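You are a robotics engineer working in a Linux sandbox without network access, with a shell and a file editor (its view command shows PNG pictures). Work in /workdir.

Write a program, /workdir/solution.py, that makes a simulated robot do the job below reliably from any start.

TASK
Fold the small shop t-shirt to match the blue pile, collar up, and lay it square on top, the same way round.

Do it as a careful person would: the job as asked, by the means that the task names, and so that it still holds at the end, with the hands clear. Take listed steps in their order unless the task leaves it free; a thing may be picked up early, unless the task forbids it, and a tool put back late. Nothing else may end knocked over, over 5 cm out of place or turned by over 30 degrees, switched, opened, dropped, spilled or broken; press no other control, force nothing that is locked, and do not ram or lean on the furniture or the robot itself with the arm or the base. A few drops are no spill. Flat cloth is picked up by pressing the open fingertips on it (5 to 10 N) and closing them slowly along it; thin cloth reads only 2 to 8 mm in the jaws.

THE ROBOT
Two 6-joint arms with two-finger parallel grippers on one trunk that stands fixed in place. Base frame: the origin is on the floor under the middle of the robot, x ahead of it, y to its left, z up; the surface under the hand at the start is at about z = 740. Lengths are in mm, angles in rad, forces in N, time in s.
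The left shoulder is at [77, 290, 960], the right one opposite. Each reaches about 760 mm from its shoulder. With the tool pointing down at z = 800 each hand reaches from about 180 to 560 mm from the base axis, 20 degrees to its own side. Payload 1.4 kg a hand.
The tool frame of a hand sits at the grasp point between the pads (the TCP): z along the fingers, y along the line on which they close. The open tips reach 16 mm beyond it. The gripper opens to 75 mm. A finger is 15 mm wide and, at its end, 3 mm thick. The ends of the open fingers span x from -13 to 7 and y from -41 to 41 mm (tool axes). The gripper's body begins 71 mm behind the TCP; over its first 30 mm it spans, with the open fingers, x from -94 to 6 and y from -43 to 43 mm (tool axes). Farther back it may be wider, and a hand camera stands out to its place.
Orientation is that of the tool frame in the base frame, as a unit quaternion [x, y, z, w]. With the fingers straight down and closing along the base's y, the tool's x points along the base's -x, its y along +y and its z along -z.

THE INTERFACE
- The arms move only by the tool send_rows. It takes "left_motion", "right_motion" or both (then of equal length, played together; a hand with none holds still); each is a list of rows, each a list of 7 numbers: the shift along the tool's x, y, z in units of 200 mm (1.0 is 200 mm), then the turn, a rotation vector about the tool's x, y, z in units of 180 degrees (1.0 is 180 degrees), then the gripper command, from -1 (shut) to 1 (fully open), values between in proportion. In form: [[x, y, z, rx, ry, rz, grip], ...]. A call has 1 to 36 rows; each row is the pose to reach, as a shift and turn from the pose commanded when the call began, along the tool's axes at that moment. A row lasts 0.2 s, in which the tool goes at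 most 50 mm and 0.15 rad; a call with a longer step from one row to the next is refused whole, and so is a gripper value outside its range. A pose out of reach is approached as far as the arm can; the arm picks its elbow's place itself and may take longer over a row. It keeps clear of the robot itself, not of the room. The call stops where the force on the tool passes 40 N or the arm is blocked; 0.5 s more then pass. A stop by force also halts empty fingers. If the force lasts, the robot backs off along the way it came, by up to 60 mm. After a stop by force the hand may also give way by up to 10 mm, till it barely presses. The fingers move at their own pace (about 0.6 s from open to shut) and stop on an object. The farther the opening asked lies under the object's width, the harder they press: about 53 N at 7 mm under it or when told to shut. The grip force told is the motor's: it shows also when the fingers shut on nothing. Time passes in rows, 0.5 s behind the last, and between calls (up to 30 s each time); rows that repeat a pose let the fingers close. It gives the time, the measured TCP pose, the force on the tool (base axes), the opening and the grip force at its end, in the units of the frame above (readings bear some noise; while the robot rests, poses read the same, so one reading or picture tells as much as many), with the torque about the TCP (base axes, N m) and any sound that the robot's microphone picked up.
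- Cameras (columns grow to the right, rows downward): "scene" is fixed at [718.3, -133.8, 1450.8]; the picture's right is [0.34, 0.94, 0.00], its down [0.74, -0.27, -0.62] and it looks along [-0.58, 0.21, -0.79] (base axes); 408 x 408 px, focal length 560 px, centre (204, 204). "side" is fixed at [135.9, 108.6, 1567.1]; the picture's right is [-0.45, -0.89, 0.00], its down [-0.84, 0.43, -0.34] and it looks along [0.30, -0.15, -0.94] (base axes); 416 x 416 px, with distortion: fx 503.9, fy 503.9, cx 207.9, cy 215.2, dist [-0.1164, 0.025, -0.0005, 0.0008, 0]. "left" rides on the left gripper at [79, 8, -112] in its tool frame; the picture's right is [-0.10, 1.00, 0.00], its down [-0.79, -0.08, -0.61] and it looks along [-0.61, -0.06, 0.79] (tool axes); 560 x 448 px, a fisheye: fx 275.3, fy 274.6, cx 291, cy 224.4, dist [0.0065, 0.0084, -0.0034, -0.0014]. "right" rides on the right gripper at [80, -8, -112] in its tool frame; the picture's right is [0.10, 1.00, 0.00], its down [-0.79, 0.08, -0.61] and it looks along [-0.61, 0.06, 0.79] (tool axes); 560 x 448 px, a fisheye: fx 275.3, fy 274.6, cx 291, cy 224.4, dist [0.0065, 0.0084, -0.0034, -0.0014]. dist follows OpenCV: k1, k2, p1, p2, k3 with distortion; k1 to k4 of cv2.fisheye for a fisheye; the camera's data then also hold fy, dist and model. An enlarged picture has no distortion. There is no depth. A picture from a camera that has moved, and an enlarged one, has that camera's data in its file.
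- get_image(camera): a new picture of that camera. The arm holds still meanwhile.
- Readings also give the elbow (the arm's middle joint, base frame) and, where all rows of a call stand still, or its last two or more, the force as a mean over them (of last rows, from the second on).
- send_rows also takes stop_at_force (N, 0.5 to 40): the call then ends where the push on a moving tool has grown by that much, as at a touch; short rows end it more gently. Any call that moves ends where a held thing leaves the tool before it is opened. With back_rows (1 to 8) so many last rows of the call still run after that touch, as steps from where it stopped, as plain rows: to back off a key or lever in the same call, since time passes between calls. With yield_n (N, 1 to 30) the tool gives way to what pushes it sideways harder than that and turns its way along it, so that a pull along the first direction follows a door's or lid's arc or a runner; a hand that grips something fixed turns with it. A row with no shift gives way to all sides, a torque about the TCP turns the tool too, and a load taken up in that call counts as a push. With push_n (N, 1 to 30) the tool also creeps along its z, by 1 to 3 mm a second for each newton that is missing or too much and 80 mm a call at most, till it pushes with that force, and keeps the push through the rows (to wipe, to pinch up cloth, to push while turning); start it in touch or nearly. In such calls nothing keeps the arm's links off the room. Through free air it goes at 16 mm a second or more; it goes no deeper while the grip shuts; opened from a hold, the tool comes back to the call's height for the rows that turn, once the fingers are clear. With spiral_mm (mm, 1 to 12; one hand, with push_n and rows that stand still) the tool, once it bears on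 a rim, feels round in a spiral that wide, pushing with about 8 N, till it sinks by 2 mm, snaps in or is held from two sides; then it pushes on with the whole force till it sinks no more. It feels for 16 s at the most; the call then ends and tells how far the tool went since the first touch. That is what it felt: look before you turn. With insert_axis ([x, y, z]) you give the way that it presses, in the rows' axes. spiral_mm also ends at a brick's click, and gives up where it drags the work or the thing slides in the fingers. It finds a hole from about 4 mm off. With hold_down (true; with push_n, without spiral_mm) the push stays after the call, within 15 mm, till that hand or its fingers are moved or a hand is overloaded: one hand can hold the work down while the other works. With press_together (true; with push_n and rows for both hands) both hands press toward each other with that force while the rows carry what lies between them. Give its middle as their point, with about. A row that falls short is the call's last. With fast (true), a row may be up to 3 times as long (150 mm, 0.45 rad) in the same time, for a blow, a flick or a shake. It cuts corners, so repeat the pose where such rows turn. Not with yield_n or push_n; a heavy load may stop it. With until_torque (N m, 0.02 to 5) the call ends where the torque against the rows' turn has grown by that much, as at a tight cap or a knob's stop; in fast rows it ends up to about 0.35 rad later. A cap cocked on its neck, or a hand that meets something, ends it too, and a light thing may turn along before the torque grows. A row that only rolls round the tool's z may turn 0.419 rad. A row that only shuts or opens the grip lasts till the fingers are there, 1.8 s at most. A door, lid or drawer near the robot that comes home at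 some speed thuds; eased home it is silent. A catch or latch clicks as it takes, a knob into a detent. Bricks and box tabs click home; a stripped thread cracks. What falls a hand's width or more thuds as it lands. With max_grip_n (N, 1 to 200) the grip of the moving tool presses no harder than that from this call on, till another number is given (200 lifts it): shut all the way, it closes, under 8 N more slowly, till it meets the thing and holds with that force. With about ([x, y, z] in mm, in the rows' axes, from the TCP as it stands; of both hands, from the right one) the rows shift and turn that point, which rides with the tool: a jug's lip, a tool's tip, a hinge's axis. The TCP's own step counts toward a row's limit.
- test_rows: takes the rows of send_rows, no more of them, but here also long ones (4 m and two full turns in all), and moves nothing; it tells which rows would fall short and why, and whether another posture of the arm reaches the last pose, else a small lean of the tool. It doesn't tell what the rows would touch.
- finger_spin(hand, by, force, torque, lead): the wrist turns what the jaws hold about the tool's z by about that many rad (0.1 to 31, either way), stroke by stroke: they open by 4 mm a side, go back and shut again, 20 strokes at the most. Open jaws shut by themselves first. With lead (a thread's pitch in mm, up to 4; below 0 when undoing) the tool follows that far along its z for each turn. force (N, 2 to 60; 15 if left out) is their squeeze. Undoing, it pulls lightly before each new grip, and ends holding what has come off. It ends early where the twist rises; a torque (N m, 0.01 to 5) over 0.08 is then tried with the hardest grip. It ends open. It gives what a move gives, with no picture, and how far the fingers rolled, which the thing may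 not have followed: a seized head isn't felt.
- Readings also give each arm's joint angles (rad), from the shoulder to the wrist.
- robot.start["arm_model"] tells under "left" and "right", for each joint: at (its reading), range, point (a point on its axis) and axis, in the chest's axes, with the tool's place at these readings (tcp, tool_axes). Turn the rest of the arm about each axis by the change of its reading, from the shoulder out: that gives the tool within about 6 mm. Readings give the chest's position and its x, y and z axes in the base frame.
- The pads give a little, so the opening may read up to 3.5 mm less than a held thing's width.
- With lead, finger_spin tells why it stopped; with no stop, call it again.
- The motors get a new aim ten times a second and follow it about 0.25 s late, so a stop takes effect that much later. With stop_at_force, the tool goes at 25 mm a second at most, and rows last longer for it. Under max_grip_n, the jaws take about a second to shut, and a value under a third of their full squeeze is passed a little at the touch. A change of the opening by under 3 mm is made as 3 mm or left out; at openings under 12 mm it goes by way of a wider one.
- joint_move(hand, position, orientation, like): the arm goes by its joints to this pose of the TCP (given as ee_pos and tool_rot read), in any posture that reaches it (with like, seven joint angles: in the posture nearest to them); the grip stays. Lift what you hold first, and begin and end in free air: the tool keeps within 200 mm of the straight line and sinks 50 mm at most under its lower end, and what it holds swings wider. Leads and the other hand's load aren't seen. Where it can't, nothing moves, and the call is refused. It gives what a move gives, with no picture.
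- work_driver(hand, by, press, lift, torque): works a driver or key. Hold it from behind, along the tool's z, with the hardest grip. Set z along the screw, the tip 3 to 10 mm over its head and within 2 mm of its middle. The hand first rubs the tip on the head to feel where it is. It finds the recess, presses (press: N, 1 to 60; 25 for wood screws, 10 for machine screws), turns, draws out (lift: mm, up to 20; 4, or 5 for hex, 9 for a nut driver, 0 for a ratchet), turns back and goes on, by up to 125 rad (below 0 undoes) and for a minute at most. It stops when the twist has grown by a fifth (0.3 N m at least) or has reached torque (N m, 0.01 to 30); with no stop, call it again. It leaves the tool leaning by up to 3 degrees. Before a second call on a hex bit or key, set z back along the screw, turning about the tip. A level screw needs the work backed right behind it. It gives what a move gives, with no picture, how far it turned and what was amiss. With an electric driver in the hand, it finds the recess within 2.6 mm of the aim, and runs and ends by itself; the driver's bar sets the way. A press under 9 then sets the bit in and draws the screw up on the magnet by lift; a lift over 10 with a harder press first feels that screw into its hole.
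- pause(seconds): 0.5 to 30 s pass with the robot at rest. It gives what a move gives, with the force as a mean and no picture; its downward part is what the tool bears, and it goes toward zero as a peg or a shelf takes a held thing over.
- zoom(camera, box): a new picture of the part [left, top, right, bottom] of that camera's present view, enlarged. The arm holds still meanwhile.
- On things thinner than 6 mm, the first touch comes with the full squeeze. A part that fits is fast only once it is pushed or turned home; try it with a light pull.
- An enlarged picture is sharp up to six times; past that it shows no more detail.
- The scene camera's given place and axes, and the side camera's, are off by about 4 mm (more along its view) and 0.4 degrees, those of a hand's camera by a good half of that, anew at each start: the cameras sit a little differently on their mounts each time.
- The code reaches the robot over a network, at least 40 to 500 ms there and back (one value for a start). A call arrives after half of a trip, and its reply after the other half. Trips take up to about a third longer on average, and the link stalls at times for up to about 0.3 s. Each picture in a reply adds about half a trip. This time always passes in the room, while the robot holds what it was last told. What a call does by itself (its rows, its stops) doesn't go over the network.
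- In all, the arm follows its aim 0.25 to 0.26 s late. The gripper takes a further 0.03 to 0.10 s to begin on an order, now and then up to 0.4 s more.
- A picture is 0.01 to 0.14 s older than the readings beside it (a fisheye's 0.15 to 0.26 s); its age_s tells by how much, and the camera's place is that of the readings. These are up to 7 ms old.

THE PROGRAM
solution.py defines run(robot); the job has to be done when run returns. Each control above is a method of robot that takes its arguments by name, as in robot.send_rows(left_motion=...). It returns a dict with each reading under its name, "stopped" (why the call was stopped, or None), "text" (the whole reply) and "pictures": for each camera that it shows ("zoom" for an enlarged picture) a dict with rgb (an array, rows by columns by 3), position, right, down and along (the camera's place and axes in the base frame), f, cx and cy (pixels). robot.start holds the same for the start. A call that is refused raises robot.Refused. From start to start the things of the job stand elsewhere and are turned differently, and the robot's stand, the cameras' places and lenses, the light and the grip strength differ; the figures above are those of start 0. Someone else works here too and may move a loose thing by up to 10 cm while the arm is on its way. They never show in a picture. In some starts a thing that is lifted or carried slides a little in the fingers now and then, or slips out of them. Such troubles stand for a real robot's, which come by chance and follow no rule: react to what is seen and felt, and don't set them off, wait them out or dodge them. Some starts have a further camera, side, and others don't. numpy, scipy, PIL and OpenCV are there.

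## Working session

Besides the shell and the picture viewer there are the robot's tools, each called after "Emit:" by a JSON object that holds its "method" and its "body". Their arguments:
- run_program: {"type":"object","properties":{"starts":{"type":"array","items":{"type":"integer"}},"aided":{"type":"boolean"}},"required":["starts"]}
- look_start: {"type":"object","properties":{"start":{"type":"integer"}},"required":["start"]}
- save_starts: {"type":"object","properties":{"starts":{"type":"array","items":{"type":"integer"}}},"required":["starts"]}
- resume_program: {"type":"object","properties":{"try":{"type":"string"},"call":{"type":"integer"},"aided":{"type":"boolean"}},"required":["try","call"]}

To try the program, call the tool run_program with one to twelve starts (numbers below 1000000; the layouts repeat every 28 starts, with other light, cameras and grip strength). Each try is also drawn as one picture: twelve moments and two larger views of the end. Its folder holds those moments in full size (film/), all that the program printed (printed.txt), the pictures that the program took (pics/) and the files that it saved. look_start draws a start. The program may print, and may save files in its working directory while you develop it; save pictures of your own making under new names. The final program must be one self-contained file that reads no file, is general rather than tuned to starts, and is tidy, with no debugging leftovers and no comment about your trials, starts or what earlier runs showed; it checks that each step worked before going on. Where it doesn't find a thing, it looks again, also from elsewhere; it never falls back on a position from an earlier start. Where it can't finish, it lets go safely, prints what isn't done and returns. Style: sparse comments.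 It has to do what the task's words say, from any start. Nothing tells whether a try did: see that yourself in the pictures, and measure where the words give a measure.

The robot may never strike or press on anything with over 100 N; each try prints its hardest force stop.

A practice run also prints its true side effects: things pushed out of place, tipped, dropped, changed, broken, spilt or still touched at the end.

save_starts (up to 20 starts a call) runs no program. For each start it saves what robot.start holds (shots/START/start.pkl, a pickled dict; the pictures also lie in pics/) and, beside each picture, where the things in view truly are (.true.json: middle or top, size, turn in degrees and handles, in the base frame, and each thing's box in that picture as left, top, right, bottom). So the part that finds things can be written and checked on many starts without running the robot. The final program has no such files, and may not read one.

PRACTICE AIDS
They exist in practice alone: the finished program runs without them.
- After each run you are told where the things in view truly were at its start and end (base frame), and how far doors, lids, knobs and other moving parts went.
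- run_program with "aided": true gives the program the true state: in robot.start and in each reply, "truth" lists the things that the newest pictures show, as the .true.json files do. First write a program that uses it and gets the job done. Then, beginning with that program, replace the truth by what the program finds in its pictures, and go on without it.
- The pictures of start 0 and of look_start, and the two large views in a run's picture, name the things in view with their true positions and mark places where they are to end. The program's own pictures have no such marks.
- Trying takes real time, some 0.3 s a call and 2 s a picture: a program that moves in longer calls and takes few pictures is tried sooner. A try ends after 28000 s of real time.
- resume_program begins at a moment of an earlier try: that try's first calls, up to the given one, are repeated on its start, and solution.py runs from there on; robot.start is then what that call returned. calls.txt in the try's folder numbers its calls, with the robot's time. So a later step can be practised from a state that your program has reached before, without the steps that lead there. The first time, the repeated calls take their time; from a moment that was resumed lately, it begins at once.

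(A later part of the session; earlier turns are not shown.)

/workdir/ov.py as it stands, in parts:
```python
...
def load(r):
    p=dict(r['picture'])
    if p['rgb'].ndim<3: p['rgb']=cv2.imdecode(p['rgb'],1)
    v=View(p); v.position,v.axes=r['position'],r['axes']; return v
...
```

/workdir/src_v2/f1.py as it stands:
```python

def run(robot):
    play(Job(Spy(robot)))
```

```bash
cd /workdir; cat src/dbg.py src/f1.py; cat st.py; cat ov.py
```

```text
import os, pickle, time, traceback
np.set_printoptions(precision=1, suppress=True, linewidth=170)
T0 = time.time(); LOGF = open("log.txt", "w"); REC = []; TAG = ["start"]
def log(*a): print(*a, file=LOGF, flush=True)
def variant():
    if "VAR" in os.environ: return int(os.environ["VAR"])
    return int(os.path.basename(os.getcwd())[:3]) - int(open("/workdir/base.txt").read())
def start_number(): return int(os.getcwd().split("start")[1]) if "start" in os.getcwd() else 0
class Spy:
    def __init__(s, r): s.r = r; s.start = r.start; s.Refused = r.Refused; s.n = 0; s.truth = {}; s.note(r.start)
    def note(s, o):
        for t in o.get("truth") or []:
            s.truth["shirt" if "small" in t["name"] else "pile%d" % (t["centre"][2] > 760)] = t
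    def __getattr__(s, name):
        def call(**k):
            o = getattr(s.r, name)(**k); s.n += 1
            if o.get("pictures"): s.note(o)
            if o.get("stopped"): log("  !!", s.n, o["stopped"][:200])
            ex = [l for l in o["text"].split("\n") if l and not l.startswith(("left_", "right_", "time_s", "chest", "stopped", "taken", "pictures", "stops so far")) and "joints allow" not in l]
            if ex and name != "get_image": log("  >>", s.n, ex)
            return o
        return call
def fr(F): return None if F is None else f"({F.origin[0]:.0f},{F.origin[1]:.0f})@{F.angle:.1f}"
def show(H, tag, hs=HANDS):
    for h in hs:
        p, R = H.tip(h); g, G = H.aim(h); c = H.arms[h].tip(H.command[h])[0]
        log(f"  {tag} #{H.robot.n} t={H.state['time_s']:.0f}/{time.time()-T0:.0f} {h[0]} tip={p.round()} err={(p-g).round()} cmd={(c-p).round()} rerr={np.degrees(turn_between(G,R)).round()} F={np.array(H.state[h+'_contact_force']).round()} w={H.width(h)}")
def after(cls, name, f):
    old = getattr(cls, name)
    def new(s, *a, **k):
        try: r = old(s, *a, **k)
        except Exception as e: f(s, e, *a); raise
        f(s, r, *a); return r
    setattr(cls, name, new)
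def _view(H, v, cam, *_):
    if isinstance(v, Exception): return
    REC.append(dict(tag=TAG[0], cam=cam, picture={**v.picture, "rgb": cv2.imencode(".jpg", v.picture["rgb"], [1, 95])[1]}, view=v, n=H.robot.n, truth=dict(H.robot.truth)))
def dump():
    pickle.dump([{**{k: x for k, x in r.items() if k != "view"}, "position": r["view"].position, "axes": r["view"].axes} for r in REC], open("rec.pkl", "wb"))
after(Hands, "view", _view)
after(Hands, "press", lambda H, r, hs, *a: show(H, f"press {r or ''}", hs))
after(Job, "clear", lambda J, r: log("  CLEAR"))
after(Hands, "settle", lambda H, r, hs, *a: TAG[0] == "10" and show(H, "settle", hs))
after(Hands, "close", lambda H, r, hs, *a: show(H, f"close {r}", hs))
after(Hands, "slide", lambda H, r, p, *a: log("  slide", [(p[h][-1][0][:2].round(), (H.aim(h)[0] - p[h][-1][0])[:2].round()) for h in p]))
after(Job, "carry", lambda J, r, p, *a: show(J.hands, "carry", p))
after(Job, "refit", lambda J, r, v, o, F, spot, *a: log(f"  refit pic{len(REC)}", spot, F(*spot)[:2].round(), "->", r if isinstance(r, Exception) else f"{F.local(r[0](*spot)).round()-spot} {r[0].angle-F.angle:.1f} {r[1].round()}"))
after(Map, "agreement", lambda M, r, *a: log(f"  agree {r:.2f}"))
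after(Map, "search", lambda M, r, *a: log(f"  search {fr(r[0])} {r[1]:.2f}"))
after(Job, "find_packet", lambda J, r: log(f"  packet pic{len(REC)}", fr(J.packet), J.size))
_leg = Hands.leg
def leg(arm, start, tip, R, opening=None):
    s = arm.strain(np.array(tip, float), R)
    if s > 6: log("  strain", round(s, 1), np.array(tip).round(), "q", np.degrees(arm.solve(np.array(tip, float), R)).round())
    return _leg(arm, start, tip, R, opening)
Hands.leg = staticmethod(leg)
def save_state(J, k):
    pickle.dump(dict(n=J.hands.robot.n, err={h: J.arms[h].error for h in HANDS}, hands={a: getattr(J.hands, a) for a in ("command", "goal", "opening")},
                     job={a: (("F", x.origin, x.angle) if isinstance(x, Frame) else x) for a, x in J.__dict__.items() if a not in ("hands", "arms")}), open(f"state{k}.pkl", "wb"))
    if k == 0: pickle.dump(J.hands.robot.start, open("start.pkl", "wb"))
def load_state(robot, run, k):
    spy = Spy(robot); spy.start = {**pickle.load(open(f"/workdir/runs/{run}/start.pkl", "rb")), **{a: x for a, x in robot.start.items() if a != "pictures"}}
    J = Job(spy); d = pickle.load(open(f"/workdir/runs/{run}/state{k}.pkl", "rb"))
    for h in HANDS: J.arms[h].error = d["err"][h]
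    J.hands.__dict__.update(d["hands"])
    J.__dict__.update({a: Frame(*x[1:]) if isinstance(x, tuple) and x[0] == "F" else x for a, x in d["job"].items()})
    return J
def play(J, first=0, last=99):
    for k, (name, step, recover) in enumerate(J.steps()):
        if not first <= k <= last: continue
        TAG[0] = f"{k}"; log(f"== {k} {name}")
        try: J.attempt(step, recover)
        except Exception as e:
            log("FAILED", traceback.format_exc()[-400:]); print("failed", name, repr(e))
            TAG[0] = "fail"; J.glance(*HANDS); J.clear(); J.look(J.hands.tip("left")[0] * [1, 0, 1]); dump(); return
        log(f"-- {k} call {J.hands.robot.n} t={J.hands.state['time_s']:.0f}/{time.time()-T0:.0f} pics {len(REC)} shirt", fr(J.shirt), "packet", fr(J.packet), "pile", fr(J.pile))
        t = J.hands.robot.truth.get("shirt")
        if t and 3 <= k <= 5: log("   truth", t["top_z"], J.shirt.local(np.array(t["own_corners"] + [t["neck"]])).round().ravel())
        if t and k == 11: log("   FINAL", final(J.hands.robot.truth))
        save_state(J, k); dump()
def measure(t):
    """Truth of a folded shirt in its own frame."""
    c = np.array(t["corners"])[:, :2]; neck = np.array(t["neck"][:2]); mid = c.mean(0)
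    m = (c + np.roll(c, -1, 0)) / 2; k = np.linalg.norm(m - neck, axis=1).argmin()
    a = heading(m[k] - m[k - 2]); F = Frame(mid, a)
    return F, f"true {fr(F)} size {np.linalg.norm(m[k]-m[k-2]):.0f}x{np.linalg.norm(m[k-1]-m[k-3]):.0f} neck {F.local(neck).round()} hem {F.local(np.array(t['own_corners'])[:2]).round().ravel()} z {t['centre'][2]:.0f} top {t['top_z']:.0f}"
after(Job, "find_packet", lambda J, r: "shirt" in J.hands.robot.truth and log("  ", measure(J.hands.robot.truth["shirt"])[1]))

def final(tr):
    t, p = tr["shirt"], tr["pile1"]; P = Frame(p["centre"], p["yaw"] + 90); F, txt = measure(t); c = P.local(np.array(t["corners"]))
    return f"pile {fr(P)} off {P.local(F.origin).round()} turn {wrap(F.angle - P.angle):.0f} u {c[:,0].min():.0f}..{c[:,0].max():.0f} v {c[:,1].min():.0f}..{c[:,1].max():.0f} {txt}"

def run(robot):
    k = [0, 1, 2, 3, 5, 7, 8, 14, 15, 18, 19, 22].index(start_number() % 28) if start_number() else variant()
    a, b = k % 3, k % 4
    T.update([dict(), dict(sweep=55), dict(shoulder=462, span=44, land=24, sweep=40)][a])
    early = ((130, 858, 12), (85, 838, 12), (12, 828, 8))
    T.update([dict(hook=20, drop=((130, 876, 12), (85, 868, 10), (12, 822, 5))), dict(drop=early), dict(spot=-20), dict(drop=early, hook=20)][b])
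    log("fold", a, "stack", b)
    play(Job(Spy(robot)))
# st.py RUN stage [starts]: overhead mosaics of a stage for all starts of a run
from ov import *
run,stage=sys.argv[1:3]; ims=[]; cols=4
for d in sorted(glob.glob(f'/workdir/runs/{run}_*')):
    n=d.split('start')[1]
    if sys.argv[3:] and n not in sys.argv[3:]: continue
    R=pickle.load(open(d+'/rec.pkl','rb')); name=os.path.basename(d)
    def of(tag): return [r for r in R if r['tag']==str(tag)]
    def hands(rs): return [load(r) for r in rs if r['cam'] in HANDS]
    try:
      if stage=='strip':
        im=orth(hands(of(5))[-2:],state(name,5)['shirt'],748,(-25,525,-140,140),1.0); cols=6
      elif stage=='side':
        im=orth(hands(of(3))[-1:],state(name,3)['shirt'],748,(-25,525,-140,140),1.0); cols=6
      elif stage=='packet':
        im=orth(hands(of(9))[:2],state(name,7)['packet'],760,(-160,160,-150,150),.8)
      elif stage=='turned':
        im=orth(hands(of(9))[-2:],state(name,9)['packet'],760,(-160,160,-150,150),.8)
      elif stage=='end':
        p=R[-1]['truth']['pile1'] if 'pile1' in R[-1]['truth'] else None
        F=Frame(p['centre'],p['yaw']+90) if p else state(name,8)['pile']
        im=orth(hands(of(11)),F,795,(-170,170,-170,170),.85,0)
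        cv2.rectangle(im,(int((170-107.5)/.85),int((170-122)/.85)),(int((170+107.5)/.85),int((170+122)/.85)),(0,255,255),1)
      else:
        tag,k=stage.split(':'); im=raw(of(tag)[int(k)],330)
    except Exception as e: print(n,repr(e)); im=np.zeros((50,50,3),np.uint8)
    ims.append(label(im,f'{n} L{int(n)%28} '+open(d+'/log.txt').readline().strip()[:40]))
sheet(ims,cols)
import pickle,sys,glob,os
exec(open('/workdir/src/a_base.py').read()+open('/workdir/src/b_view.py').read())
from tile import tile
np.set_printoptions(precision=1,suppress=True,linewidth=170)
def load(r):
    p=dict(r['picture'])
    if p['rgb'].ndim<3: p['rgb']=cv2.imdecode(p['rgb'],1)
    v=View(p); v.position,v.axes=r['position'],r['axes']; return v
def rec(d): return pickle.load(open(sorted(glob.glob(f'/workdir/runs/{d}'))[-1]+'/rec.pkl','rb'))
def label(im,t): cv2.putText(im,t,(4,14),0,.45,(0,0,0),3); cv2.putText(im,t,(4,14),0,.45,(255,255,255),1); return im
def orth(vs,F,z,box,res,grid=50):
    """Mosaic of views on plane z in frame F; box=(u0,u1,v0,v1), u up."""
    U,V=np.meshgrid(np.arange(box[1],box[0],-res),np.arange(box[3],box[2],-res),indexing='ij')
    P=np.dstack([F.place(np.dstack([U,V])),np.full(U.shape,z)]); out=np.zeros(U.shape+(3,),np.uint8); best=np.zeros(U.shape)
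    for v in vs:
        s=P-v.position; w=s[...,2]**2/(s**2).sum(2)**2*v.picture['f']**2
        ok=v.sample(np.float32(v.blue|v.wood|v.pale),P)>.3
        im=v.sample(v.picture['rgb'],P); w=w*(ok+.01)*(im.sum(2)>0)
        g=np.median(v.picture['rgb'][v.blue>0],0) if v.blue.any() else np.array([60,90,130])
        im=np.uint8(np.clip(im*(np.array([65,100,150])/g),0,255))
        out[w>best]=im[w>best]; best=np.maximum(w,best)
    out=out[:,:,::-1].copy()
    if grid:
      for x in range(-1000,1000,grid):
        for y in range(-1000,1000,grid): cv2.circle(out,(int((box[3]-y)/res),int((box[1]-x)/res)),1,(0,255,255) if y else (0,0,255),-1)
    return out
def sheet(ims,c,out='/workdir/v/t.png'):
    H=max(i.shape[0] for i in ims); W=max(i.shape[1] for i in ims)
    ims=[cv2.copyMakeBorder(i,0,H-i.shape[0],0,W-i.shape[1]+2,cv2.BORDER_CONSTANT) for i in ims]
    while len(ims)%c: ims.append(ims[0]*0)
    cv2.imwrite(out,np.vstack([np.hstack(ims[i:i+c]) for i in range(0,len(ims),c)]))
def raw(r,H):
    im=load(r).picture['rgb'][:,:,::-1]; s=H/im.shape[0]; return cv2.resize(im,None,fx=s,fy=s,interpolation=cv2.INTER_AREA)
def state(d,k):
    j=pickle.load(open(sorted(glob.glob(f'/workdir/runs/{d}'))[-1]+f'/state{k}.pkl','rb'))['job']
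    return {a:Frame(*x[1:]) if isinstance(x,tuple) and x[0]=='F' else x for a,x in j.items()}
if __name__=='__main__':
    # ov.py cols H RUN:i,j ... (raw pictures, 1-based)
    ims=[]
    for a in sys.argv[3:]:
        d,ks=a.split(':'); R=rec(d)
        for k in ks.split(','):
            r=R[int(k)-1 if int(k)>0 else int(k)]; ims.append(label(raw(r,int(sys.argv[2])),f"{d[-8:]} {k} s{r['tag']} {r['cam']}"))
    sheet(ims,int(sys.argv[1]))
```

```bash
cd /workdir; python3 st.py 038 end 420 425 427 428 438 439 442; grep FINAL runs/038_*/log.txt; grep -n '!!' runs/038_*/log.txt runs/037_*/log.txt
```

```text
runs/038_start420/log.txt:   FINAL pile (320,-361)@23.0 off [-28.   6.] turn -1 u -138..86 v -99..109 true (292,-366)@22.2 size 188x209 neck [82.  9.] hem [ 91.  38.  63. -33.] z 796 top 825
runs/038_start425/log.txt:   FINAL pile (370,-360)@9.0 off [-15.  -2.] turn 5 u -127..95 v -110..108 true (355,-364)@13.8 size 214x199 neck [100.  -7.] hem [ 95.  28.  69. -64.] z 795 top 824
runs/038_start427/log.txt:   FINAL pile (554,-400)@8.0 off [-7. -0.] turn -6 u -119..112 v -121..109 true (547,-401)@1.7 size 208x209 neck [115.  -8.] hem [111.  44. 102. -31.] z 794 top 821
runs/038_start428/log.txt:   FINAL pile (442,-534)@2.0 off [ -2. -23.] turn -11 u -122..126 v -141..100 true (440,-558)@-9.2 size 212x204 neck [115. -16.] hem [81. 47. 78.  7.] z 794 top 818
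runs/038_start438/log.txt:   FINAL pile (316,-448)@13.0 off [-19.  24.] turn -2 u -121..94 v -102..142 true (292,-429)@10.6 size 195x224 neck [129.  47.] hem [ 87.  27.  85. -66.] z 793 top 824
runs/038_start439/log.txt:   FINAL pile (534,-435)@-18.0 off [21.  7.] turn -3 u -92..134 v -106..122 true (556,-435)@-21.4 size 207x216 neck [106.   2.] hem [ 68.  28.  43. -69.] z 794 top 818
runs/038_start442/log.txt:   FINAL pile (312,-459)@-20.0 off [-5. 13.] turn -3 u -125..114 v -104..120 true (312,-444)@-22.9 size 216x209 neck [123. -10.] hem [ 90.   9.  79. -55.] z 794 top 820
runs/038_start420/log.txt:97:  !! 192 stopped in row 2 (right hand): the force on the tool passed its limit at 40 N (the readings are from after the stop); the commanded pose is now the measured one
runs/038_start425/log.txt:54:  !! 100 stopped in row 5 (right hand): the held thing left the tool; the commanded pose is now the measured one
runs/038_start438/log.txt:108:  !! 221 stopped in row 4 (right hand): the force on the tool passed its limit at 47 N (the readings are from after the stop); the commanded pose is now the measured one
runs/037_start392/log.txt:29:  !! 50 stopped in row 5 (left hand): the held thing left the tool; the commanded pose is now the measured one
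runs/037_start397/log.txt:91:  !! 184 stopped in row 4 (right hand): the force on the tool passed its limit at 40 N (the readings are from after the stop); the commanded pose is now the measured one
runs/037_start411/log.txt:31:  !! 70 stopped in row 5 (left hand): the held thing left the tool; the commanded pose is now the measured one
```

View /workdir/v/t.png

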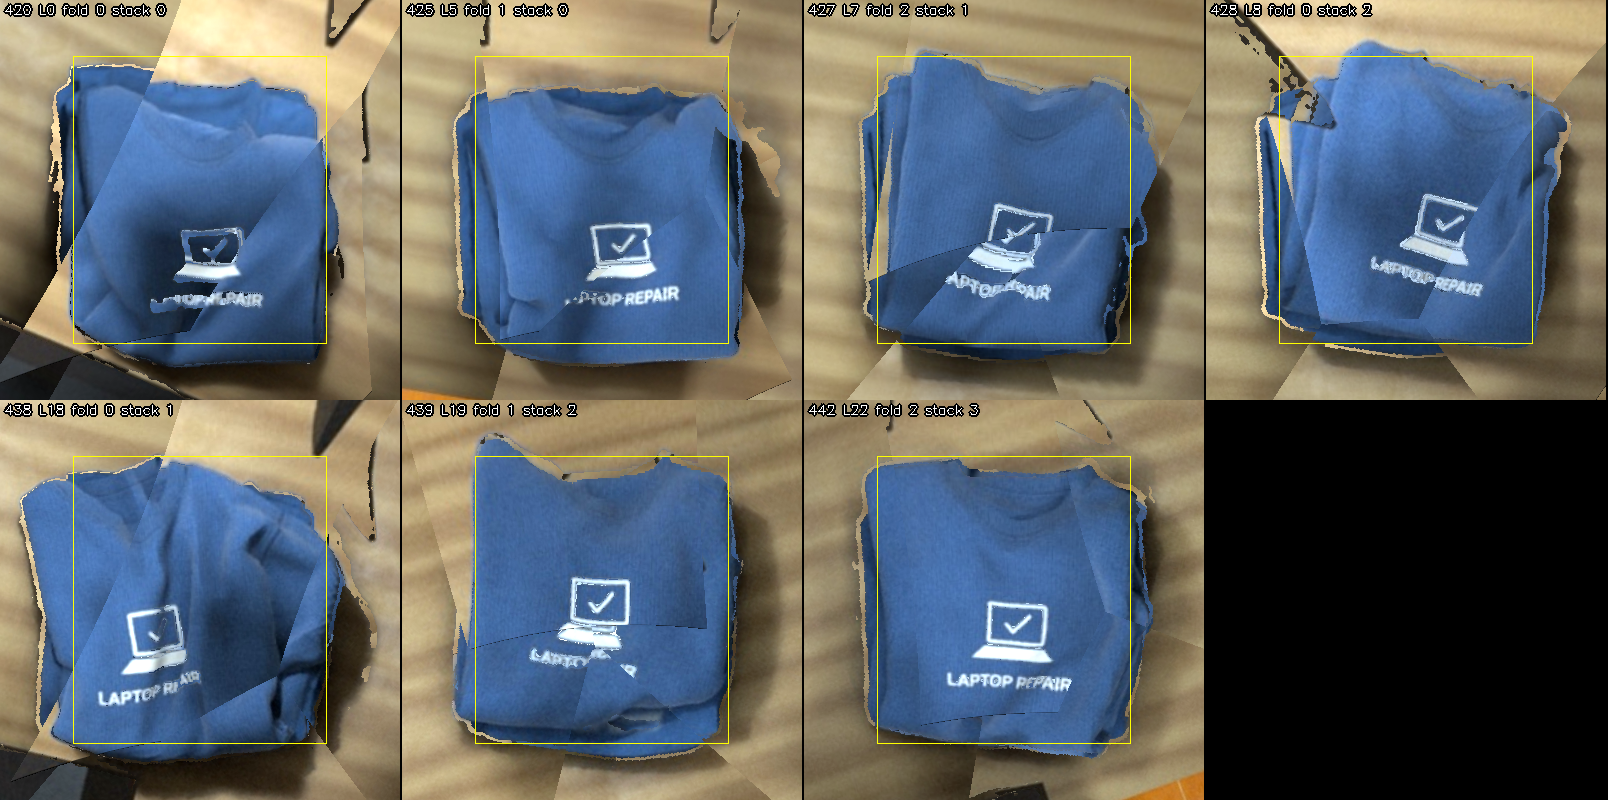

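```bash
cd /workdir; sed -n 88,112p runs/038_start420/log.txt; echo; sed -n 100,122p runs/038_start438/log.txt; echo; sed -n 84,100p runs/037_start397/log.txt; ls runs/038_start425 runs/038_start425/film
```

```text
  search (390,60)@317.4 0.85
  packet pic57 (385,66)@319.8 [245.5 208. ]
   true (390,68)@-38.6 size 214x192 neck [117.  -9.] hem [ 85.  27.  73. -35.] z 753 top 784
-- 9 call 182 t=290/1312 pics 57 shirt (50,-58)@12.4 packet (385,66)@319.8 pile (317,-367)@21.4
== 10 lay it on the pile
  agree 0.92
  refit pic58 (0, np.float64(-103.98675133911885)) [318. -13.] -> [-2.  3.] -0.7 []
  settle #187 t=302/1320 r tip=[323.   1. 766.] err=[-1.  1.  1.] cmd=[-5. -1. -8.] rerr=[ 0. -0.  0.] F=[ 0. -1.  2.] w=47.2
  press  #190 t=305/1338 r tip=[323.   1. 752.] err=[ -1.   2. -13.] cmd=[ -4.  -2. -12.] rerr=[ 0. -0.  0.] F=[ 0. -4.  9.] w=47.2
  !! 192 stopped in row 2 (right hand): the force on the tool passed its limit at 40 N (the readings are from after the stop); the commanded pose is now the measured one
  close True #193 t=309/1359 r tip=[329.   9. 750.] err=[1. 2. 1.] cmd=[-1. -2. -6.] rerr=[ 1. -0.  0.] F=[-2. -1.  3.] w=7.0
  carry #194 t=314/1389 r tip=[ 246. -230.  862.] err=[-7. -2. -3.] cmd=[7. 2. 3.] rerr=[-1.  2. -1.] F=[-0.  2. -2.] w=6.6
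  carry #196 t=319/1425 r tip=[ 332. -444.  809.] err=[-16.   0.   9.] cmd=[16. -0. -9.] rerr=[ 0.  2. -2.] F=[-5.  2.  1.] w=6.6
  settle #197 t=320/1431 r tip=[ 338. -442.  801.] err=[-10.   3.   1.] cmd=[ 19.   1. -10.] rerr=[ 0.  2. -1.] F=[-4.  2.  2.] w=6.6
-- 10 call 200 t=324/1454 pics 60 shirt (50,-58)@12.4 packet (387,69)@319.0 pile (317,-367)@21.4
== 11 check it
  strain 12.7 [ 355. -352.  985.] q [ -4.  15.  83.  85.  96. -20.]
-- 11 call 208 t=341/1467 pics 64 shirt (50,-58)@12.4 packet (387,69)@319.0 pile (317,-367)@21.4
   FINAL pile (320,-361)@23.0 off [-28.   6.] turn -1 u -138..86 v -99..109 true (292,-366)@22.2 size 188x209 neck [82.  9.] hem [ 91.  38.  63. -33.] z 796 top 825

  CLEAR
  search (378,0)@298.0 0.86
  packet pic66 (376,1)@298.0 [239.4 209.7]
   true (396,5)@-55.1 size 229x171 neck [115. -14.] hem [ 71.   2.  53. -58.] z 753 top 783
  agree 0.86
  refit pic67 (0, np.float64(-104.83413246725867)) [284. -48.] -> [-6.   1.8] -2.1 []
  settle #216 t=370/1343 r tip=[292. -37. 764.] err=[ 0.  0. -1.] cmd=[3. 4. 1.] rerr=[ 0. -0. -0.] F=[ 1. -1.  3.] w=48.1
  press  #220 t=375/1362 r tip=[294. -34. 754.] err=[  3.   2. -10.] cmd=[  1.   1. -12.] rerr=[ 1. -1. -1.] F=[ -9. -11.  27.] w=47.9
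  !! 221 stopped in row 4 (right hand): the force on the tool passed its limit at 47 N (the readings are from after the stop); the commanded pose is now the measured one
  close True #222 t=379/1383 r tip=[300. -30. 753.] err=[ 6.  4. -1.] cmd=[-6. -4. -8.] rerr=[ 1. -2. -0.] F=[-1. -0.  5.] w=4.6
  carry #223 t=385/1415 r tip=[ 263. -290.  859.] err=[-5.  5. -6.] cmd=[ 5. -5.  6.] rerr=[ 1.  0. -1.] F=[ 0.  1. -3.] w=4.4
  carry #225 t=390/1444 r tip=[ 322. -527.  807.] err=[-4.  5.  7.] cmd=[ 4. -5. -7.] rerr=[ 2. -1. -2.] F=[-0.  2.  2.] w=4.4
  settle #226 t=391/1451 r tip=[ 323. -529.  799.] err=[-4.  3. -1.] cmd=[ 8. -7. -5.] rerr=[ 1. -0. -1.] F=[-2.  3.  2.] w=4.4
-- 10 call 229 t=400/1489 pics 69 shirt (45,57)@0.0 packet (377,3)@295.9 pile (310,-450)@11.4
== 11 check it
  strain 9.0 [ 349. -442.  985.] q [-18.  21.  76.  85.  97. -33.]
-- 11 call 237 t=418/1501 pics 73 shirt (45,57)@0.0 packet (377,3)@295.9 pile (310,-450)@11.4
   FINAL pile (316,-448)@13.0 off [-19.  24.] turn -2 u -121..94 v -102..142 true (292,-429)@10.6 size 195x224 neck [129.  47.] hem [ 87.  27.  85. -66.] z 793 top 824

  packet pic53 (386,85)@349.6 [231.3 205.5]
   true (382,71)@-4.7 size 209x180 neck [94. 15.] hem [112.  35.  91. -25.] z 753 top 783
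-- 9 call 175 t=300/1698 pics 53 shirt (14,5)@12.0 packet (386,85)@349.6 pile (360,-362)@6.7
== 10 lay it on the pile
  agree 0.85
  refit pic54 (0, np.float64(-102.73937312624797)) [368. -16.] -> [-1.   1.7] -0.8 []
  press  #183 t=314/1708 r tip=[371.  -2. 755.] err=[  3.   2. -10.] cmd=[ -5.  -2. -13.] rerr=[ 0. -1. -0.] F=[-1. -2.  5.] w=49.4
  !! 184 stopped in row 4 (right hand): the force on the tool passed its limit at 40 N (the readings are from after the stop); the commanded pose is now the measured one
  close True #185 t=318/1733 r tip=[375.   9. 754.] err=[-0. -0. -1.] cmd=[ 0.  0. -8.] rerr=[-0. -0.  0.] F=[ 0. -0.  3.] w=7.0
  carry #186 t=322/1763 r tip=[ 324. -201.  857.] err=[-8. -1. -8.] cmd=[8. 1. 8.] rerr=[ 1.  2. -0.] F=[-1. -0. -3.] w=7.0
  carry #188 t=327/1793 r tip=[ 365. -457.  804.] err=[-8.  8.  4.] cmd=[ 8. -8. -4.] rerr=[ 1.  1. -0.] F=[-4.  4.  1.] w=7.0
-- 10 call 192 t=332/1822 pics 56 shirt (14,5)@12.0 packet (388,87)@348.8 pile (360,-362)@6.7
== 11 check it
-- 11 call 198 t=345/1831 pics 59 shirt (14,5)@12.0 packet (388,87)@348.8 pile (360,-362)@6.7
   FINAL pile (370,-360)@9.0 off [ -0. -12.] turn -4 u -121..104 v -122..94 true (372,-372)@5.4 size 193x207 neck [103.  13.] hem [ 94.  38.  80. -47.] z 794 top 827
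runs/038_start425:
calls.txt
film
film.png
log.txt
pics
printed.txt
rec.pkl
solution.py
start.pkl
state0.pkl
state1.pkl
state10.pkl
state11.pkl
state2.pkl
state3.pkl
state4.pkl
state5.pkl
state6.pkl
state7.pkl
state8.pkl
state9.pkl

runs/038_start425/film:
00_0s.png
01_26s.png
02_52s.png
03_70s.png
04_94s.png
05_127s.png
06_152s.png
07_177s.png
08_220s.png
09_254s.png
10_302s.png
11_351s.png
```

View /workdir/runs/038_start425/film.png

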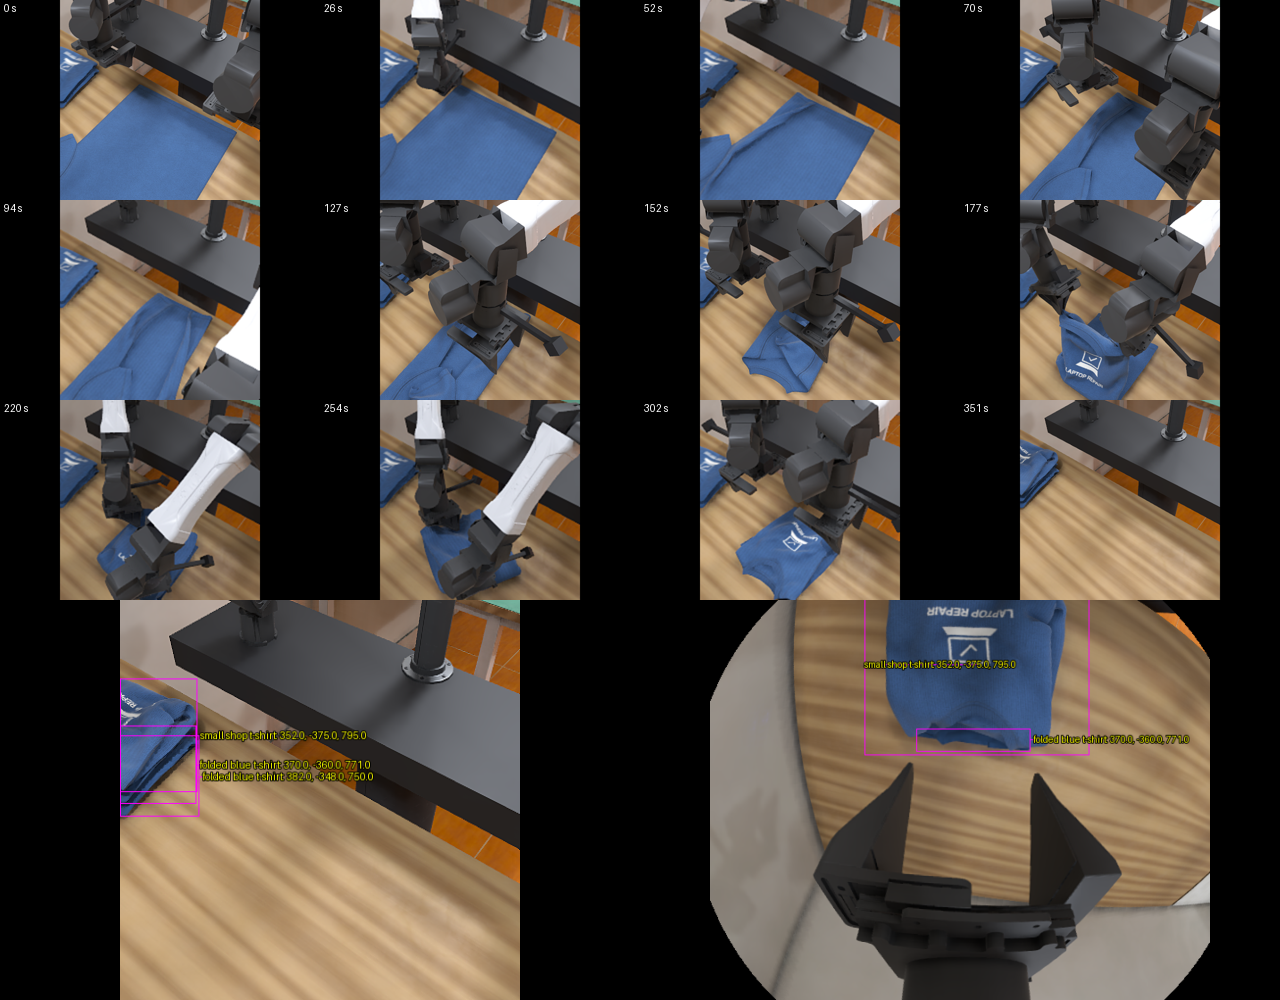

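```bash
cd /workdir; python3 - <<'E'
import pickle
R=pickle.load(open('runs/038_start425/rec.pkl','rb'))
import pprint
for k,v in R[-1]['truth'].items(): print(k, v)
print(R[0]['truth']['shirt'])
E
cat runs/038_start425/log.txt; cat dry.py
```

```text
shirt {'name': 'small shop t-shirt', 'centre': [352.0, -375.0, 795.0], 'corners': [[241.0, -292.0, 795.0], [262.0, -488.0, 787.0], [479.0, -438.0, 796.0], [439.0, -240.0, 795.0]], 'top_z': 824.0, 'own_corners': [[441.0, -315.0, 793.0], [438.0, -410.0, 783.0], [368.0, -374.0, 786.0], [363.0, -373.0, 790.0]], 'lies_open': 0.27, 'neck': [454.0, -347.0, 783.0]}
pile1 {'name': 'folded blue t-shirt', 'centre': [370.0, -360.0, 771.0], 'size': [215.0, 244.0, 21.0], 'yaw': -81.0, 'tilt': 0, 'foot_top_z': [761.0, 781.0]}
pile0 {'name': 'folded blue t-shirt', 'centre': [382.0, -348.0, 750.0], 'size': [215.0, 244.0, 21.0], 'yaw': -84.0, 'tilt': 0, 'foot_top_z': [738.0, 762.0]}
{'name': 'small shop t-shirt', 'centre': [461.0, 80.0, 742.0], 'corners': [[188.0, 241.0, 743.0], [216.0, -123.0, 742.0], [609.0, -184.0, 743.0], [566.0, 363.0, 743.0]], 'top_z': 747.0, 'own_corners': [[216.0, -123.0, 742.0], [188.0, 241.0, 743.0], [566.0, 363.0, 743.0], [609.0, -184.0, 743.0]], 'lies_open': 1.0, 'neck': [684.0, 97.0, 742.0]}
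fold 1 stack 0
== 0 find the shirt and the pile
  search (199,58)@5.0 0.94
  search (364,-356)@12.0 0.82
-- 0 call 16 t=18/21 pics 12 shirt (195,58)@4.7 packet None pile (364,-356)@12.0
== 1 bring the shirt into reach
-- 1 call 16 t=18/21 pics 12 shirt (195,58)@4.7 packet None pile (364,-356)@12.0
== 2 fold the right side in
  agree 0.95
  refit pic13 [  25 -168] [ 233. -108.] -> [-2.  3.] 0.1 []
  press  #23 t=31/35 r tip=[ 233. -104.  746.] err=[  4.   4. -14.] cmd=[ -6.  -1. -11.] rerr=[ 1. -1.  0.] F=[ 0. -2.  7.] w=36.0
  close True #24 t=35/60 r tip=[230. -98. 746.] err=[  1.  10. -14.] cmd=[ -3.  -7. -11.] rerr=[ 2. -0. -0.] F=[ 0. -0.  8.] w=3.1
  carry #25 t=38/78 r tip=[223.   3. 753.] err=[-0. -9.  7.] cmd=[ 0.  9. -7.] rerr=[-1.  0.  1.] F=[-2. -5.  3.] w=3.1
-- 2 call 26 t=40/91 pics 13 shirt (195,58)@4.7 packet None pile (364,-356)@12.0
== 3 fold the right sleeve in
  agree 0.95
  refit pic14 [ 347 -249] [ 561. -162.] -> [-9.  7.] -2.8 []
  press  #35 t=52/115 r tip=[ 557. -153.  743.] err=[  9.   4. -17.] cmd=[ -7.  -2. -22.] rerr=[ 1. -2.  0.] F=[-1. -2.  5.] w=37.1
  close True #36 t=56/137 r tip=[ 560. -151.  743.] err=[ 13.   7. -17.] cmd=[-10.  -4. -23.] rerr=[ 1. -4.  0.] F=[-2. -1.  7.] w=2.0
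  carry #37 t=62/178 r tip=[569. 119. 756.] err=[ 0. -5. 10.] cmd=[ -0.   5. -10.] rerr=[ 0.  1. -1.] F=[-7. -6.  3.] w=2.0
  strain 6.7 [570. 148. 754.] q [43. 77. 40. 14. 98.  7.]
  strain 8.2 [570. 148. 835.] q [43. 69. 40. 22. 98.  6.]
  search (189,52)@4.7 0.92
-- 3 call 44 t=69/204 pics 18 shirt (193,51)@5.5 packet None pile (364,-356)@12.0
   truth 768.0 [ 28. -25.   9. 182. 398. 272. 384.  47. 487.  -4.]
== 4 fold the left side in
  agree 0.86
  refit pic19 [ 25 168] [202. 220.] -> [ 0. -1.] 0.5 []
  press  #51 t=83/222 l tip=[200. 221. 744.] err=[  2.  -0. -16.] cmd=[ -4.  -1. -10.] rerr=[-0. -0. -0.] F=[ 0.  2. 13.] w=34.7
  close True #52 t=86/243 l tip=[199. 213. 744.] err=[  0.  -8. -16.] cmd=[ -3.   7. -10.] rerr=[-2.  0.  1.] F=[ 0.  0. 12.] w=2.4
  carry #53 t=88/266 l tip=[210. 110. 749.] err=[-3.  9.  3.] cmd=[ 3. -9. -3.] rerr=[ 1.  1. -1.] F=[-2.  2.  1.] w=2.4
-- 4 call 54 t=91/283 pics 19 shirt (193,51)@5.5 packet None pile (364,-356)@12.0
   truth 768.0 [ 28. -25.   9. 182. 398. 272. 384.  47. 487.  -4.]
== 5 fold the left sleeve in
  agree 0.95
  refit pic20 [347 249] [514. 332.] -> [-6. -7.] 4.5 []
  press  #64 t=105/312 l tip=[509. 324. 740.] err=[  4.   1. -20.] cmd=[ -6.  -1. -25.] rerr=[ 0. -1.  0.] F=[-3.  0.  6.] w=37.4
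  close True #65 t=113/366 l tip=[509. 320. 739.] err=[  4.  -4. -21.] cmd=[ -7.   4. -24.] rerr=[-1. -1.  0.] F=[-4. -1.  9.] w=2.0
  carry #66 t=118/415 l tip=[571.  55. 759.] err=[-2.  3. 13.] cmd=[  2.  -3. -13.] rerr=[-0.  1.  1.] F=[1. 0. 2.] w=2.0
  search (194,54)@5.5 0.92
-- 5 call 73 t=126/434 pics 24 shirt (191,52)@5.3 packet None pile (364,-356)@12.0
   truth 767.0 [ 27. -23.  18.  36. 395. -40. 384.  46. 487.  -0.]
== 6 draw the shoulders near
  press  #80 t=138/464 r tip=[465.  81. 749.] err=[  7.   4. -11.] cmd=[ -7.  -4. -22.] rerr=[ 1. -2.  0.] F=[-2. -0.  4.] w=50.0
  slide [(array([289.,  61.]), array([-16., -11.]))]
  agree 0.94
  refit pic28 (420, 0) [440.  75.] -> [-17.   8.] 6.4 [103. 104.]
-- 6 call 91 t=151/551 pics 28 shirt (11,-4)@11.8 packet None pile (364,-356)@12.0
== 7 fold the shirt in half
  agree 0.94
  refit pic30 (446, 0) [448.  87.] -> [-2.  1.] 0.1 [99. 97.]
  press  #99 t=163/587 l tip=[429. 177. 746.] err=[  1.  -1. -14.] cmd=[ -7.  -0. -19.] rerr=[-1. -0.  0.] F=[-2.  2. 10.] w=63.6
  press  #99 t=163/587 r tip=[470.   2. 749.] err=[  4.   3. -11.] cmd=[ -5.  -1. -26.] rerr=[ 1. -0. -0.] F=[-3. -3.  7.] w=61.2
  !! 100 stopped in row 5 (right hand): the held thing left the tool; the commanded pose is now the measured one
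  close True #101 t=167/624 l tip=[423. 171. 746.] err=[-0.  0. -0.] cmd=[ 0. -0. -5.] rerr=[-0.  0.  0.] F=[-2. -0.  4.] w=4.8
  close True #101 t=167/624 r tip=[467.   5. 749.] err=[-1.  0.  1.] cmd=[ 1. -0. -6.] rerr=[0. 0. 0.] F=[ 1. -1.  2.] w=4.4
  carry #102 t=172/670 l tip=[497. 187. 977.] err=[-3. -0. -6.] cmd=[3. 0. 6.] rerr=[1. 0. 0.] F=[-4. -1. -3.] w=4.4
  carry #102 t=172/670 r tip=[523.   9. 987.] err=[-2.  4.  4.] cmd=[ 2. -4. -4.] rerr=[-0. -0. -0.] F=[-8. -4. -4.] w=4.1
  agree 0.97
  refit pic34 (0, 0) [260.  62.] -> [45.  3.] -4.6 [115. 111.]
  carry #107 t=176/703 l tip=[451. 173. 905.] err=[ 2.  2. -5.] cmd=[-2. -2.  5.] rerr=[1. 1. 1.] F=[5. 0. 0.] w=4.4
  carry #107 t=176/703 r tip=[459. -12. 902.] err=[-0.  0. -8.] cmd=[ 0. -0.  8.] rerr=[-1.  1. -0.] F=[7. 4. 1.] w=4.1
  agree 0.94
  refit pic38 (0, 0) [304.  71.] -> [-1.  1.] -0.1 [112. 111.]
  carry #112 t=181/746 l tip=[348. 164. 764.] err=[11. -2.  6.] cmd=[-11.   2.  -6.] rerr=[-0. -2. -0.] F=[1. 1. 2.] w=4.4
  carry #112 t=181/746 r tip=[351. -15. 763.] err=[4. 2. 5.] cmd=[-4. -2. -5.] rerr=[ 1. -0.  1.] F=[3. 0. 2.] w=4.1
-- 7 call 113 t=188/797 pics 38 shirt (11,-4)@11.8 packet (410,78)@183.2 pile (364,-356)@12.0
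== 8 find the pile's collar
  search (354,-360)@10.0 0.80
-- 8 call 119 t=203/810 pics 41 shirt (11,-4)@11.8 packet (410,78)@183.2 pile (359,-364)@7.2
== 9 turn the shirt round
  search (396,78)@187.2 0.83
  packet pic45 (400,80)@183.6 [242.1 217.6]
   true (405,78)@-173.7 size 220x199 neck [114.   5.] hem [ 95.  32.  87. -49.] z 753 top 786
  press  #130 t=221/868 l tip=[453. 159. 747.] err=[  3.  -1. -21.] cmd=[ -5.   1. -17.] rerr=[-1. -0.  1.] F=[-1.  1.  5.] w=0.0
  press  #130 t=221/868 r tip=[353.   4. 750.] err=[  3.   4. -18.] cmd=[ -2.  -3. -15.] rerr=[ 0. -1. -0.] F=[-1. -2.  6.] w=0.0
  slide [(array([343., 166.]), array([3., 1.])), (array([449.,  -2.]), array([ 3., -3.]))]
  search (396,78)@243.8 0.84
  packet pic49 (398,80)@240.6 [233.2 221.7]
   true (406,77)@-116.4 size 216x198 neck [111.   3.] hem [ 94.  32.  81. -51.] z 753 top 786
  press  #148 t=252/1035 l tip=[451. 151. 743.] err=[  9.  -2. -25.] cmd=[ -5.   0. -16.] rerr=[-1. -1.  0.] F=[-2.  1.  6.] w=0.0
  press  #148 t=252/1035 r tip=[355.  12. 746.] err=[  2.   3. -22.] cmd=[ -2.  -5. -17.] rerr=[ 1. -1. -0.] F=[-1. -1.  7.] w=0.0
  slide [(array([347., 159.]), array([-0.,  2.])), (array([441.,   7.]), array([ 2., -4.]))]
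  search (390,78)@300.4 0.87
  packet pic53 (393,80)@302.2 [242.9 209.1]
   true (403,80)@-56.3 size 217x192 neck [117.   4.] hem [100.  29.  84. -47.] z 753 top 782
  press  #167 t=284/1188 l tip=[438. 151. 747.] err=[  4.  -1. -21.] cmd=[ -5.   1. -18.] rerr=[-1. -1.  0.] F=[-2.  0.  6.] w=0.0
  press  #167 t=284/1188 r tip=[357.  12. 751.] err=[  4.   5. -17.] cmd=[ -4.  -4. -17.] rerr=[ 1. -1.  0.] F=[-1. -1.  6.] w=0.0
  slide [(array([347., 163.]), array([-0.,  0.])), (array([433.,   9.]), array([ 1., -3.]))]
  search (390,84)@356.2 0.85
  packet pic57 (391,83)@353.1 [238.6 215.2]
   true (397,87)@-4.1 size 216x199 neck [115.   5.] hem [ 97.  31.  90. -56.] z 752 top 779
-- 9 call 179 t=302/1290 pics 57 shirt (11,-4)@11.8 packet (391,83)@353.1 pile (359,-364)@7.2
== 10 lay it on the pile
  agree 0.90
  refit pic58 (0, np.float64(-107.58268405261188)) [378. -24.] -> [-2.   3.6] -2.7 []
  settle #184 t=312/1296 r tip=[379.  -8. 766.] err=[2. 1. 1.] cmd=[-1. -0. -9.] rerr=[ 0. -0. -0.] F=[0. 0. 1.] w=46.9
  press  #186 t=315/1307 r tip=[380.  -7. 755.] err=[  4.   2. -10.] cmd=[ -3.  -1. -12.] rerr=[ 0. -1. -0.] F=[-1. -2.  4.] w=46.9
  close True #188 t=319/1335 r tip=[382.  22. 752.] err=[  6.  31. -12.] cmd=[  1.  -0. -17.] rerr=[ 1.  0. -1.] F=[-5. -4.  6.] w=8.5
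  carry #189 t=323/1369 r tip=[ 320. -203.  857.] err=[-8.  4. -8.] cmd=[ 8. -4.  8.] rerr=[ 0.  2. -0.] F=[-1.  1. -4.] w=8.2
  carry #191 t=328/1407 r tip=[ 358. -441.  806.] err=[-11.   8.   6.] cmd=[11. -8. -6.] rerr=[ 1.  2. -1.] F=[-4.  3.  1.] w=7.8
  settle #192 t=329/1415 r tip=[ 364. -446.  802.] err=[-6.  4.  2.] cmd=[ 14. -11.  -7.] rerr=[1. 1. 0.] F=[-5.  2.  1.] w=7.8
-- 10 call 195 t=333/1442 pics 60 shirt (11,-4)@11.8 packet (394,86)@350.4 pile (359,-364)@7.2
== 11 check it
  strain 13.1 [ 399. -359.  985.] q [ -6.  26.  69.  85.  94. -17.]
-- 11 call 203 t=351/1455 pics 64 shirt (11,-4)@11.8 packet (394,86)@350.4 pile (359,-364)@7.2
   FINAL pile (370,-360)@9.0 off [-15.  -2.] turn 5 u -127..95 v -110..108 true (355,-364)@13.8 size 214x199 neck [100.  -7.] hem [ 95.  28.  69. -64.] z 795 top 824
# kinematic dry run: python3 dry.py START [VAR]
import sys,os,pickle,runpy,numpy as np
from scipy.spatial.transform import Rotation as Rot
os.makedirs(f'/tmp/dry{sys.argv[1]}',exist_ok=True); os.chdir(f'/tmp/dry{sys.argv[1]}')
if len(sys.argv)>2: os.environ['VAR']=sys.argv[2]
G=runpy.run_path('/workdir/solution.py')
s0=pickle.load(open(f'/workdir/shots/{sys.argv[1]}/start.pkl','rb'))
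BODY=np.array([[x,y,z] for x in(-94,6) for y in(-55,55) for z in(-71,-101)]+[[95,y,z] for y in(-20,20) for z in(-100,-130)]+[[x,y,-190] for x in(-84,-4) for y in(-40,40)],float)
class R:
    class Refused(Exception): pass
    def __init__(s):
        s.start=s0; s.arms={h:G['Arm'](h,s0) for h in G['HANDS']}; s.t=0
        s.q={h:np.array(s0[h+'_joint angles'])[G['JOINTS']] for h in s.arms}; s.w={h:75 for h in s.arms}
    def send_rows(s,**k):
        txt=[]
        base={h:s.arms[h].forward(s.q[h])[:2] for h in s.arms}
        n=len(k.get('left_motion') or k.get('right_motion')); assert n<=36
        for i in range(n):
          pts={}
          for h,a in s.arms.items():
            if h+'_motion' in k:
                r=np.array(k[h+'_motion'][i]); P,Q=base[h]; p,q=P+Q@r[:3]*200,Q@G['turn'](r[3:6]*np.pi)
                p0,q0=a.forward(s.q[h])[:2]
                if np.linalg.norm(p-p0)>50 or np.linalg.norm(G['turn_between'](q0,q))>.15: raise s.Refused(f'step {p-p0} {G["turn_between"](q0,q)}')
                s.q[h]=a.solve(p+q@G['TIP'],q,s.q[h]); s.w[h]=(r[6]+1)*37.5
            P,Q,_,J=a.forward(s.q[h]); B=np.vstack([P+BODY@Q.T]); pts[h]=np.vstack([B,J[3:]])
            if B[:,2].min()<752: txt.append(f'LOW {h} {B[:,2].min():.0f}')
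            if ((B[:,0]<168)&(B[:,2]<862)).any(): txt.append(f'BEAM {h}')
          d=np.linalg.norm(pts['left'][:,None]-pts['right'],axis=2).min()
          if d<35 and len(k)>1 and 'push_n' not in k: txt.append(f'NEAR {d:.0f}')
        s.t+=.2*n+.6
        o=dict(stopped=None,text='\n'.join(txt[:1]+txt[-1:]),time_s=s.t)
        for h,a in s.arms.items():
            p,r,_=a.tip(s.q[h]); floor=744+abs(r[2,1])*s.w[h]/2; q=s.q[h] if p[2]>floor else a.solve(np.r_[p[:2],floor],r,s.q[h])
            o[h+'_joint angles']=np.insert(q,2,0).tolist(); o[h+'_width']=max(s.w[h],6.5); o[h+'_contact_force']=[0,0,max(0,(floor-p[2])*.7)]
        return o
    def get_image(s,camera): return dict(pictures={camera:s0['pictures'][camera]},text='')
J=G['Job']; Frame=G['Frame']; log=G['log']
import json
th=json.load(open(f'/workdir/shots/{sys.argv[1]}/pics/000_scene.true.json'))['things']
L=pickle.load(open('/workdir/layouts.pkl','rb'))[int(sys.argv[1])%28]
def survey(s):
    s.shirt=Frame(L['hem'],L['A']); s.pile=Frame(L['pile'],L['P']); s.halves=dict.fromkeys(G['HANDS'],G['Shirt'].TYPICAL); s.nearest=s.shirt.place(s.outline())[:,0].min()-20
J.survey=survey
J.find_shirt=lambda s:s.look(s.shirt(250,0))
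def fp(s): s.look(s.packet(0,0)); s.size=np.array([230,212.])
J.find_packet=fp
J.refit=lambda s,v,o,F,sp,w,r=0,size=():(F,np.array(size))
def fpile(s):
    for side in (110,180,-90): s.alone("right", s.lookout("right", s.pile(0, 0), side, 930))
J.find_pile=fpile
class V:
    picture=dict(rgb=np.zeros((2,2,3),np.uint8)); position=axes=0
G['Hands'].view=lambda *a:V()
G['after'](J,'stack',lambda s,r:log('  TOW',G['fr'](s.packet),s.tow(s.packet)[1].round(1),np.round([F.angle for F in s.tow(s.packet)[0][::3]])))
try: G['run'](R())
finally: print(open('log.txt').read())
```

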